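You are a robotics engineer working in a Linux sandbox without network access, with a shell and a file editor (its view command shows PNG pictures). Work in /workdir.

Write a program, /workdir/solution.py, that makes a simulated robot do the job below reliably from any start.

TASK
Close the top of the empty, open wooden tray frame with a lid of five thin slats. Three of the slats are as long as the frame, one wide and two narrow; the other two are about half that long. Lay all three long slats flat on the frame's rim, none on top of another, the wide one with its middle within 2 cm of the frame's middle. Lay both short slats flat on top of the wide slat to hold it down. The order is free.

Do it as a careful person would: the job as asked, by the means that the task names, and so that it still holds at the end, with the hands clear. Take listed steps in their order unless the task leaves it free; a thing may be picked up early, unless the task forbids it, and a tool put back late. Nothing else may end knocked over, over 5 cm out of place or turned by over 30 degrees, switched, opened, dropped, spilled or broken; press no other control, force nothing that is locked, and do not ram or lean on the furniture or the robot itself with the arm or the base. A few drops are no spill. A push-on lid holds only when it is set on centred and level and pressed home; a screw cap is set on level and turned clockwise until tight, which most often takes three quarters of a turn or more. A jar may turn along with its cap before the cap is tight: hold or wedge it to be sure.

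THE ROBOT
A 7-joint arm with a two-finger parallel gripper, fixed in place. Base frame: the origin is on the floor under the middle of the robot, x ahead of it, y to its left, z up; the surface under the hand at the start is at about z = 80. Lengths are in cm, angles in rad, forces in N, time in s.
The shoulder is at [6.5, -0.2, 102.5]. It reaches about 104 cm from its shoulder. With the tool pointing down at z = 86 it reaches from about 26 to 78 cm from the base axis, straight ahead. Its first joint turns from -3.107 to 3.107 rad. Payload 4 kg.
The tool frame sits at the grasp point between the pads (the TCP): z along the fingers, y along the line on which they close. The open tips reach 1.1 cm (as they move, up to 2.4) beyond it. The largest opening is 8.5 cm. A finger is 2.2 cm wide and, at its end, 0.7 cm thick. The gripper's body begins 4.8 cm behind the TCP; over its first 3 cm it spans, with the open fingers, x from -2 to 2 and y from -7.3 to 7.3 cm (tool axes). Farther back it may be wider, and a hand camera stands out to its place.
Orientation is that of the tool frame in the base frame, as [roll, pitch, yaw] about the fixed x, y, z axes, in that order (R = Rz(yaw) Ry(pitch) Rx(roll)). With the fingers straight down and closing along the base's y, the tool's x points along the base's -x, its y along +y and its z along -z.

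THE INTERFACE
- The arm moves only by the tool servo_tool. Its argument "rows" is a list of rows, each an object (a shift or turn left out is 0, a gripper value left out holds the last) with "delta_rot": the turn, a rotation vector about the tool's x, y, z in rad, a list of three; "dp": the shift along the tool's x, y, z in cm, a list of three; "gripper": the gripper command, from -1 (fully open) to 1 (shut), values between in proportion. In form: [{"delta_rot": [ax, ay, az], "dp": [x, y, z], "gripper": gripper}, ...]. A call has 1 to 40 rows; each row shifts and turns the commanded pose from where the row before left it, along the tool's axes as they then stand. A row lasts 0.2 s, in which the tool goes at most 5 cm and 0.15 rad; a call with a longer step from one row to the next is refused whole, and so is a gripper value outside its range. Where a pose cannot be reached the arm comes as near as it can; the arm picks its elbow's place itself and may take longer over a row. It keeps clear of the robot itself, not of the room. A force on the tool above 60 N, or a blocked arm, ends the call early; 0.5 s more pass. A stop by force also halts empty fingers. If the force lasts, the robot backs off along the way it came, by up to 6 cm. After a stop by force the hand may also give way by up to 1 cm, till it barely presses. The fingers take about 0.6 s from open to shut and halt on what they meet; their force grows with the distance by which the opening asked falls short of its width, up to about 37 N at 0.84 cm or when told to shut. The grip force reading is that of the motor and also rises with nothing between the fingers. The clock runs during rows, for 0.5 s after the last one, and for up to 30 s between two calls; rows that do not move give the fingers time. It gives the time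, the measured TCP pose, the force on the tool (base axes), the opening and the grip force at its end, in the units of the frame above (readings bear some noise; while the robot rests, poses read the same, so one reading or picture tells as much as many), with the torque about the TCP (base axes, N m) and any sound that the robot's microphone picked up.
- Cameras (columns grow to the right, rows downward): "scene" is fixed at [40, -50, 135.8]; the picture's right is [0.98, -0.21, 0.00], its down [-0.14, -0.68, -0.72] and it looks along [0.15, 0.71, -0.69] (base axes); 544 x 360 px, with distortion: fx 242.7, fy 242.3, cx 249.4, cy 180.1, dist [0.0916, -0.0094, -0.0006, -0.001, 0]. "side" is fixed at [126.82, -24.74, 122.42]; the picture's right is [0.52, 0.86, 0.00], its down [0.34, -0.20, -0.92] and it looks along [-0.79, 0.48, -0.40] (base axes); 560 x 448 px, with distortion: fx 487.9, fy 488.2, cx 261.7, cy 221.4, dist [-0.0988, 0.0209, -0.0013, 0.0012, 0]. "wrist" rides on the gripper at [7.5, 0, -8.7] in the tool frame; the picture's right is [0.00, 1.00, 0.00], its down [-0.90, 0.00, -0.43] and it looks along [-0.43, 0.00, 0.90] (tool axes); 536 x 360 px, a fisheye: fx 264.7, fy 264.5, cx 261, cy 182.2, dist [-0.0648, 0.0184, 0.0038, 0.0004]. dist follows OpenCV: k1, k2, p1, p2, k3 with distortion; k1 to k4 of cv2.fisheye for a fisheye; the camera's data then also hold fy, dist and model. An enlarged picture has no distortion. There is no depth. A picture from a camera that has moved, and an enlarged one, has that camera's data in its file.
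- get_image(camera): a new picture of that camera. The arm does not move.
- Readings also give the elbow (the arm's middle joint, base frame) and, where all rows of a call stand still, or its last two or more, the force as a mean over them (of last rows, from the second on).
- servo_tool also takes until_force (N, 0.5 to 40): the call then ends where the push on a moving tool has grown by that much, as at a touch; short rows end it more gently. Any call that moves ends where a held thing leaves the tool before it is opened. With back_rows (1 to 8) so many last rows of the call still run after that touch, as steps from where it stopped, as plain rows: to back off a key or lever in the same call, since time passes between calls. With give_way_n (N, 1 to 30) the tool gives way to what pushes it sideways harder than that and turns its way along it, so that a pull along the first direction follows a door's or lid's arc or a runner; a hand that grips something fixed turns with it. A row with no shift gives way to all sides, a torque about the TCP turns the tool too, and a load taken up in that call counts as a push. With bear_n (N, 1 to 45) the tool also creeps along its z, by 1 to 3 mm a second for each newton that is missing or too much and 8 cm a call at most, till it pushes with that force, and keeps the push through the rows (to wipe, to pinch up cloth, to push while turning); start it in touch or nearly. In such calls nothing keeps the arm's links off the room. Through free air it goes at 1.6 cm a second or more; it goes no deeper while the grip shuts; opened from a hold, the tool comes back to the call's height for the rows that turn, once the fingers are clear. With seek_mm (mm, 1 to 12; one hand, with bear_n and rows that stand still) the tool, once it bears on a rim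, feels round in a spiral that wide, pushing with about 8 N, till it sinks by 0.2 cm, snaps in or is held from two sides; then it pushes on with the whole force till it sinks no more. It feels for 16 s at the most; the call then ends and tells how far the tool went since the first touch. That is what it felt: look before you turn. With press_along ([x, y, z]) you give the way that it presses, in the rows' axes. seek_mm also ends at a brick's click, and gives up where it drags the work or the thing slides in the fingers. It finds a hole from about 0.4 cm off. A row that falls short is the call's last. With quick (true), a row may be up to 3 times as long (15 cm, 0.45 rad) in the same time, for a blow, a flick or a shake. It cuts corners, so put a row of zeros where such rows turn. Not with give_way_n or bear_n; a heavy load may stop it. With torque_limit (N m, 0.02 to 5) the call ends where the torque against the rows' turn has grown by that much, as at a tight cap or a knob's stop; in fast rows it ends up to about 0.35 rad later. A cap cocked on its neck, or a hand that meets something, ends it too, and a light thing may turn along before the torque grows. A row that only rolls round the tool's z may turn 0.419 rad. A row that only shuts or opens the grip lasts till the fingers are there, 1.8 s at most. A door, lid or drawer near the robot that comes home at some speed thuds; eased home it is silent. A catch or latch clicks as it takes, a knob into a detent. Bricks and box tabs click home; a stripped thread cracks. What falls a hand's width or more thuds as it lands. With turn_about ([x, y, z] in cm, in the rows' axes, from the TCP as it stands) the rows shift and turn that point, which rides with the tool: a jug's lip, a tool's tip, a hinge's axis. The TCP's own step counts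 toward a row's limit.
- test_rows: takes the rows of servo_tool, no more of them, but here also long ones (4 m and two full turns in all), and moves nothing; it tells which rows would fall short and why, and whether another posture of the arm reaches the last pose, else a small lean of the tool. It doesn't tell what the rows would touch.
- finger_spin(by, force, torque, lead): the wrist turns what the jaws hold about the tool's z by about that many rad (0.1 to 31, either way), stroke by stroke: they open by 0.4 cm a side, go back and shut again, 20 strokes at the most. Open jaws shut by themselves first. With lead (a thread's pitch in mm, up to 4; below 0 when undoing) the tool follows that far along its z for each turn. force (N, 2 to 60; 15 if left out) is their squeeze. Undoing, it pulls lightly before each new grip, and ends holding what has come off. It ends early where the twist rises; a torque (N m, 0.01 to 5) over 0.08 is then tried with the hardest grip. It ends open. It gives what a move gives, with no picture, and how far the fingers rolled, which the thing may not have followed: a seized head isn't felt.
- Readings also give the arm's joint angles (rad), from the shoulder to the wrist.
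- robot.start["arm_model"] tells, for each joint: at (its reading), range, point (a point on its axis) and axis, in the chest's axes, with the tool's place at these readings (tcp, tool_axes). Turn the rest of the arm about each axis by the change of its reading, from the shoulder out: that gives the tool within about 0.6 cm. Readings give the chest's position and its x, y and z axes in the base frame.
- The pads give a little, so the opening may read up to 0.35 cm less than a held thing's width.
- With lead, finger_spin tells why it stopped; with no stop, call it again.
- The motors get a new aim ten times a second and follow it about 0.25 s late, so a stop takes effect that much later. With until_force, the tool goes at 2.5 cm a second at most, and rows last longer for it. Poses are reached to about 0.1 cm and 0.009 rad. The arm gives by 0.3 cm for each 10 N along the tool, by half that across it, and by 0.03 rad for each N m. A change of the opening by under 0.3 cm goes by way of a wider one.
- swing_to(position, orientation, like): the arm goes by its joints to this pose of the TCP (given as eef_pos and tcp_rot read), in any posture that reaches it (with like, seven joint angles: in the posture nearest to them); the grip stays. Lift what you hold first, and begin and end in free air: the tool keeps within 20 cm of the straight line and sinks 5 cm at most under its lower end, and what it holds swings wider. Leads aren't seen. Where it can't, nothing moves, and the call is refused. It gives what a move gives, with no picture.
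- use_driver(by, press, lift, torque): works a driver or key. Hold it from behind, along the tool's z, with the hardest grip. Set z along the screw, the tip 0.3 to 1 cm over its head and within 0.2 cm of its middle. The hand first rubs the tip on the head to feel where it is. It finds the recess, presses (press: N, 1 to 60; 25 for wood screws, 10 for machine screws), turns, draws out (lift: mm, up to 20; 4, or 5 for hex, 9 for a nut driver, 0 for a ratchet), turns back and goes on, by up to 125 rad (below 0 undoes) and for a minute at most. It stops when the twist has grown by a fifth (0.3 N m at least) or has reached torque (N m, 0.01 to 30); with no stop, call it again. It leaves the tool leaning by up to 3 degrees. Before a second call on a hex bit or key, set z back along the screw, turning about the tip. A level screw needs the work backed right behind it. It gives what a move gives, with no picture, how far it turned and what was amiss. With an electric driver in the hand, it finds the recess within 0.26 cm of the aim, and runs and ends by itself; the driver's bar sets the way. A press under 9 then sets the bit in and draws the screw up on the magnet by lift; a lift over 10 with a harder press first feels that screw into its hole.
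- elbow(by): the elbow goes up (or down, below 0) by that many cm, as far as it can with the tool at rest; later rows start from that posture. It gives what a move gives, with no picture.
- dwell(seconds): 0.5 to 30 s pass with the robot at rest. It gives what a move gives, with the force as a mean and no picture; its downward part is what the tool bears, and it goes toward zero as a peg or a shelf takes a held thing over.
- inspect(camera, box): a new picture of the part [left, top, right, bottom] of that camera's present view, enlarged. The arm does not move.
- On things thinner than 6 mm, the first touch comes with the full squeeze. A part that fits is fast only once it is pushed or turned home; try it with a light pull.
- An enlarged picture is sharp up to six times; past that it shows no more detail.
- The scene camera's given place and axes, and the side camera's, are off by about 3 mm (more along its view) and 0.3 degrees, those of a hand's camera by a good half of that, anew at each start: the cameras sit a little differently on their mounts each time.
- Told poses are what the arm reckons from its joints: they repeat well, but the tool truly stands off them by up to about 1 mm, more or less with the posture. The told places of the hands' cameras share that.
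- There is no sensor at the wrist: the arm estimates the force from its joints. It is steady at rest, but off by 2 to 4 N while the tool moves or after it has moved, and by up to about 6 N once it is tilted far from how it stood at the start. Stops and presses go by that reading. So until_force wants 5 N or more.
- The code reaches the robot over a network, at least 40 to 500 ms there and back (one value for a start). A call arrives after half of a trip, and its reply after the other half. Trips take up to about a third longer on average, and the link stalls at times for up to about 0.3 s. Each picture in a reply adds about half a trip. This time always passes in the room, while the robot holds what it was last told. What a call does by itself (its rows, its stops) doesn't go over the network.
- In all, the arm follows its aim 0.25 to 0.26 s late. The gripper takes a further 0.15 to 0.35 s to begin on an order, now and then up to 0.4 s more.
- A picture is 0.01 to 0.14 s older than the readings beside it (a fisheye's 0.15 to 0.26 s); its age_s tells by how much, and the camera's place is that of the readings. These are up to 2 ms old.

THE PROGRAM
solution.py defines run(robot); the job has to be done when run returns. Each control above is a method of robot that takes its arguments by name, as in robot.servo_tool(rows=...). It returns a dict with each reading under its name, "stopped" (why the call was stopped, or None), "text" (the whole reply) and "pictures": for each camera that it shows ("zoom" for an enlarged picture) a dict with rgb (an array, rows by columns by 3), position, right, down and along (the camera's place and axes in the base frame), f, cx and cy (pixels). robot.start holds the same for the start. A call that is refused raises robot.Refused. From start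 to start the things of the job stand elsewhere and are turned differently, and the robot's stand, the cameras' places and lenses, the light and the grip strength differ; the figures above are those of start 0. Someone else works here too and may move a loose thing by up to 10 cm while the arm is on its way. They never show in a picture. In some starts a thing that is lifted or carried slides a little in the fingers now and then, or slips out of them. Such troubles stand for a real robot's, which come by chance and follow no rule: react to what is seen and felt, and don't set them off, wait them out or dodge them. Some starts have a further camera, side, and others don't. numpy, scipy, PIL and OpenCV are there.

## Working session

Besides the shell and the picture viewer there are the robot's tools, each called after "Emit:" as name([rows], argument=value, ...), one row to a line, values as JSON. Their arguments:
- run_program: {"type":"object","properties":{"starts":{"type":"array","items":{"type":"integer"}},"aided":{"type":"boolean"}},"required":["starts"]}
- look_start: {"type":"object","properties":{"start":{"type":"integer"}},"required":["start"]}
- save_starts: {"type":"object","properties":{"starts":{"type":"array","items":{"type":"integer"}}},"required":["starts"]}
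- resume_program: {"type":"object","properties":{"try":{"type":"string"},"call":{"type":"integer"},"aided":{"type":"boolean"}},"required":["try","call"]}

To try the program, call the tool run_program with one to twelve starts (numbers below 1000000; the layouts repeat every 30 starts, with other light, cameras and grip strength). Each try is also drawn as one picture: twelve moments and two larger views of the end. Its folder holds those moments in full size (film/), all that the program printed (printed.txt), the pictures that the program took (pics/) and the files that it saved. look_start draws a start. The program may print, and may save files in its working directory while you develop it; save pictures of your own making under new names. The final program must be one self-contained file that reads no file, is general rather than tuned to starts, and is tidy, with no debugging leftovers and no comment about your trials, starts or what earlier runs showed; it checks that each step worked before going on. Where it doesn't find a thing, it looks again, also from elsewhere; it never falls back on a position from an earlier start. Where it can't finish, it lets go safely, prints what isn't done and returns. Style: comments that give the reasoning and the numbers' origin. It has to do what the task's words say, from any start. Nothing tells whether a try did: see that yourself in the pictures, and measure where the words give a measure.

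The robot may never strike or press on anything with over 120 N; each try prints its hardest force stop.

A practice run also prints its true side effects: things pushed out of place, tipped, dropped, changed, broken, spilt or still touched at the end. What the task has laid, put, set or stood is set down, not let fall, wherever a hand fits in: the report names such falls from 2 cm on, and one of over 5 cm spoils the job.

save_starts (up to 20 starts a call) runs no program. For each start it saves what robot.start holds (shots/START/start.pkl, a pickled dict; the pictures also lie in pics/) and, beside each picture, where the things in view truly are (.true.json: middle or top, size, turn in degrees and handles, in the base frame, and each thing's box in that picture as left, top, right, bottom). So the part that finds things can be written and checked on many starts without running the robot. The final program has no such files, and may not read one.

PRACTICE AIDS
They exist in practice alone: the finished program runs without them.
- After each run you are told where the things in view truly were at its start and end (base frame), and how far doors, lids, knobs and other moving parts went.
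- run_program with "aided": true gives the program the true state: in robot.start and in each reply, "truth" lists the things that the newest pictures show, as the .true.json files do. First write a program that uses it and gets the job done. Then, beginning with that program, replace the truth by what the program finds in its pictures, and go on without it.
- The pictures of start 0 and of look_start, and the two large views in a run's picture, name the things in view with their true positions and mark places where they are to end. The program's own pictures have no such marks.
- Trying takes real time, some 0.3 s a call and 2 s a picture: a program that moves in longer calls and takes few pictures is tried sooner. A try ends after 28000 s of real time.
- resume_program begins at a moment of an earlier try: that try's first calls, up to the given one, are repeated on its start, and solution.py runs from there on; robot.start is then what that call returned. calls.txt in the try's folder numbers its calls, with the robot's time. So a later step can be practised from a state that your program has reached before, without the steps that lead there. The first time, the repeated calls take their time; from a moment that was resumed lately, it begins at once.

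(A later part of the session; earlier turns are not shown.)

View /workdir/runs/028_start142/film.png

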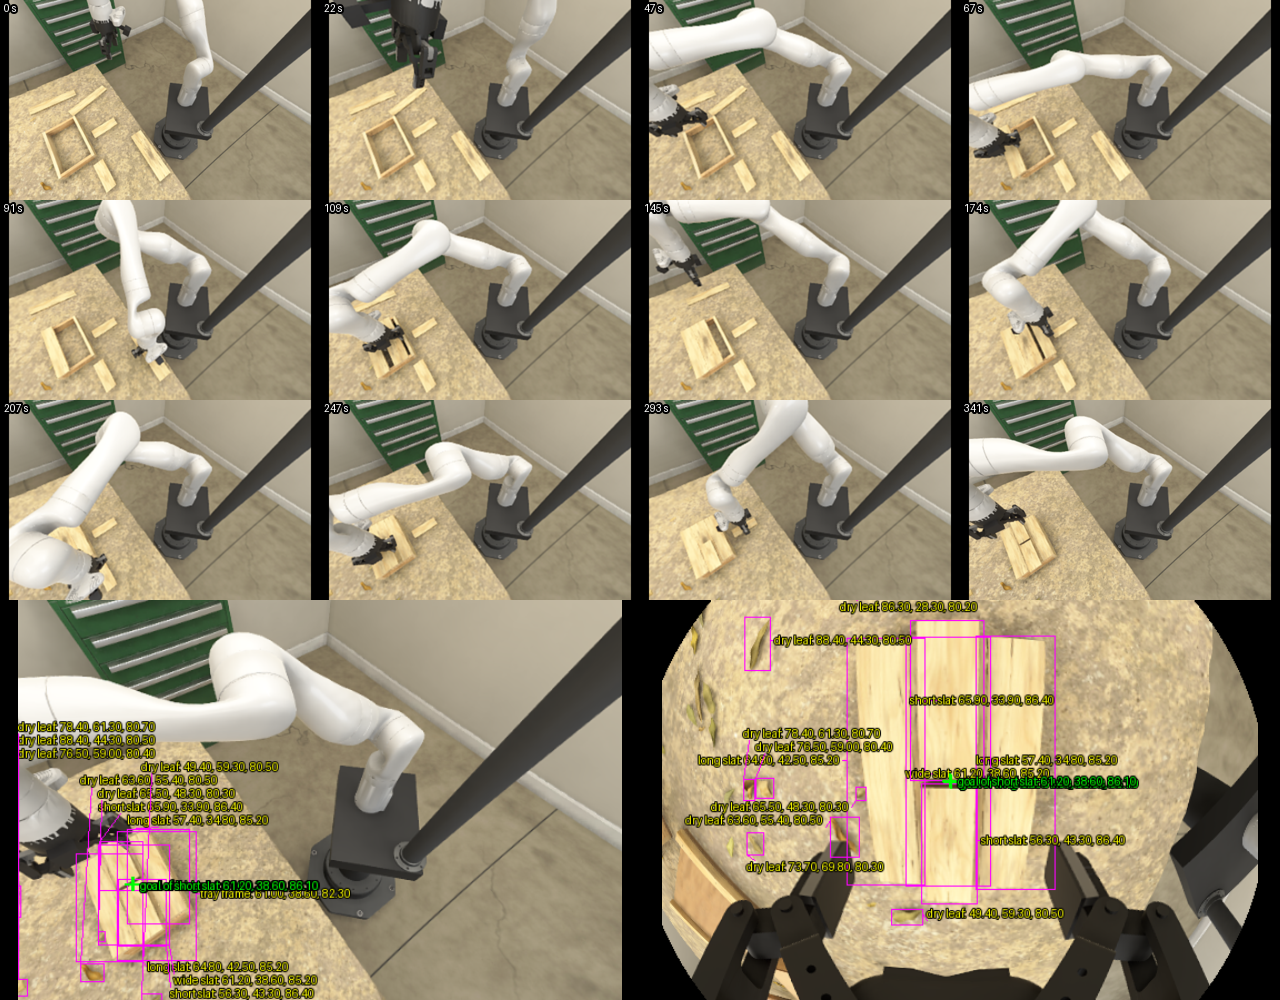

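```bash
cd /workdir && md5sum solution.py runs/02{1,8,9}_*/solution.py | cut -d' ' -f1 | sort | uniq -c; cat runs/02{1,8,9}_*/printed.txt | sed 's/with a [a-z]* slat//' | sort | uniq -c; grep -l slipped runs/02{1,8,9}_*/printed.txt | wc -l; grep -n -E "^import|^from|open\(|truth" solution.py
```

```text
     31 c13a190ce434cb66b36f8bebb74d099a
      2 Setback : the arm fell short of a pose
     13 Setback : the slat slipped out of the fingers
     30 The lid is laid.
9
10:import collections
11:import contextlib
12:import functools
13:import itertools
15:import cv2
16:import numpy as np
17:from scipy.optimize import linprog
18:from scipy.spatial import cKDTree
19:from scipy.spatial.transform import Rotation
```

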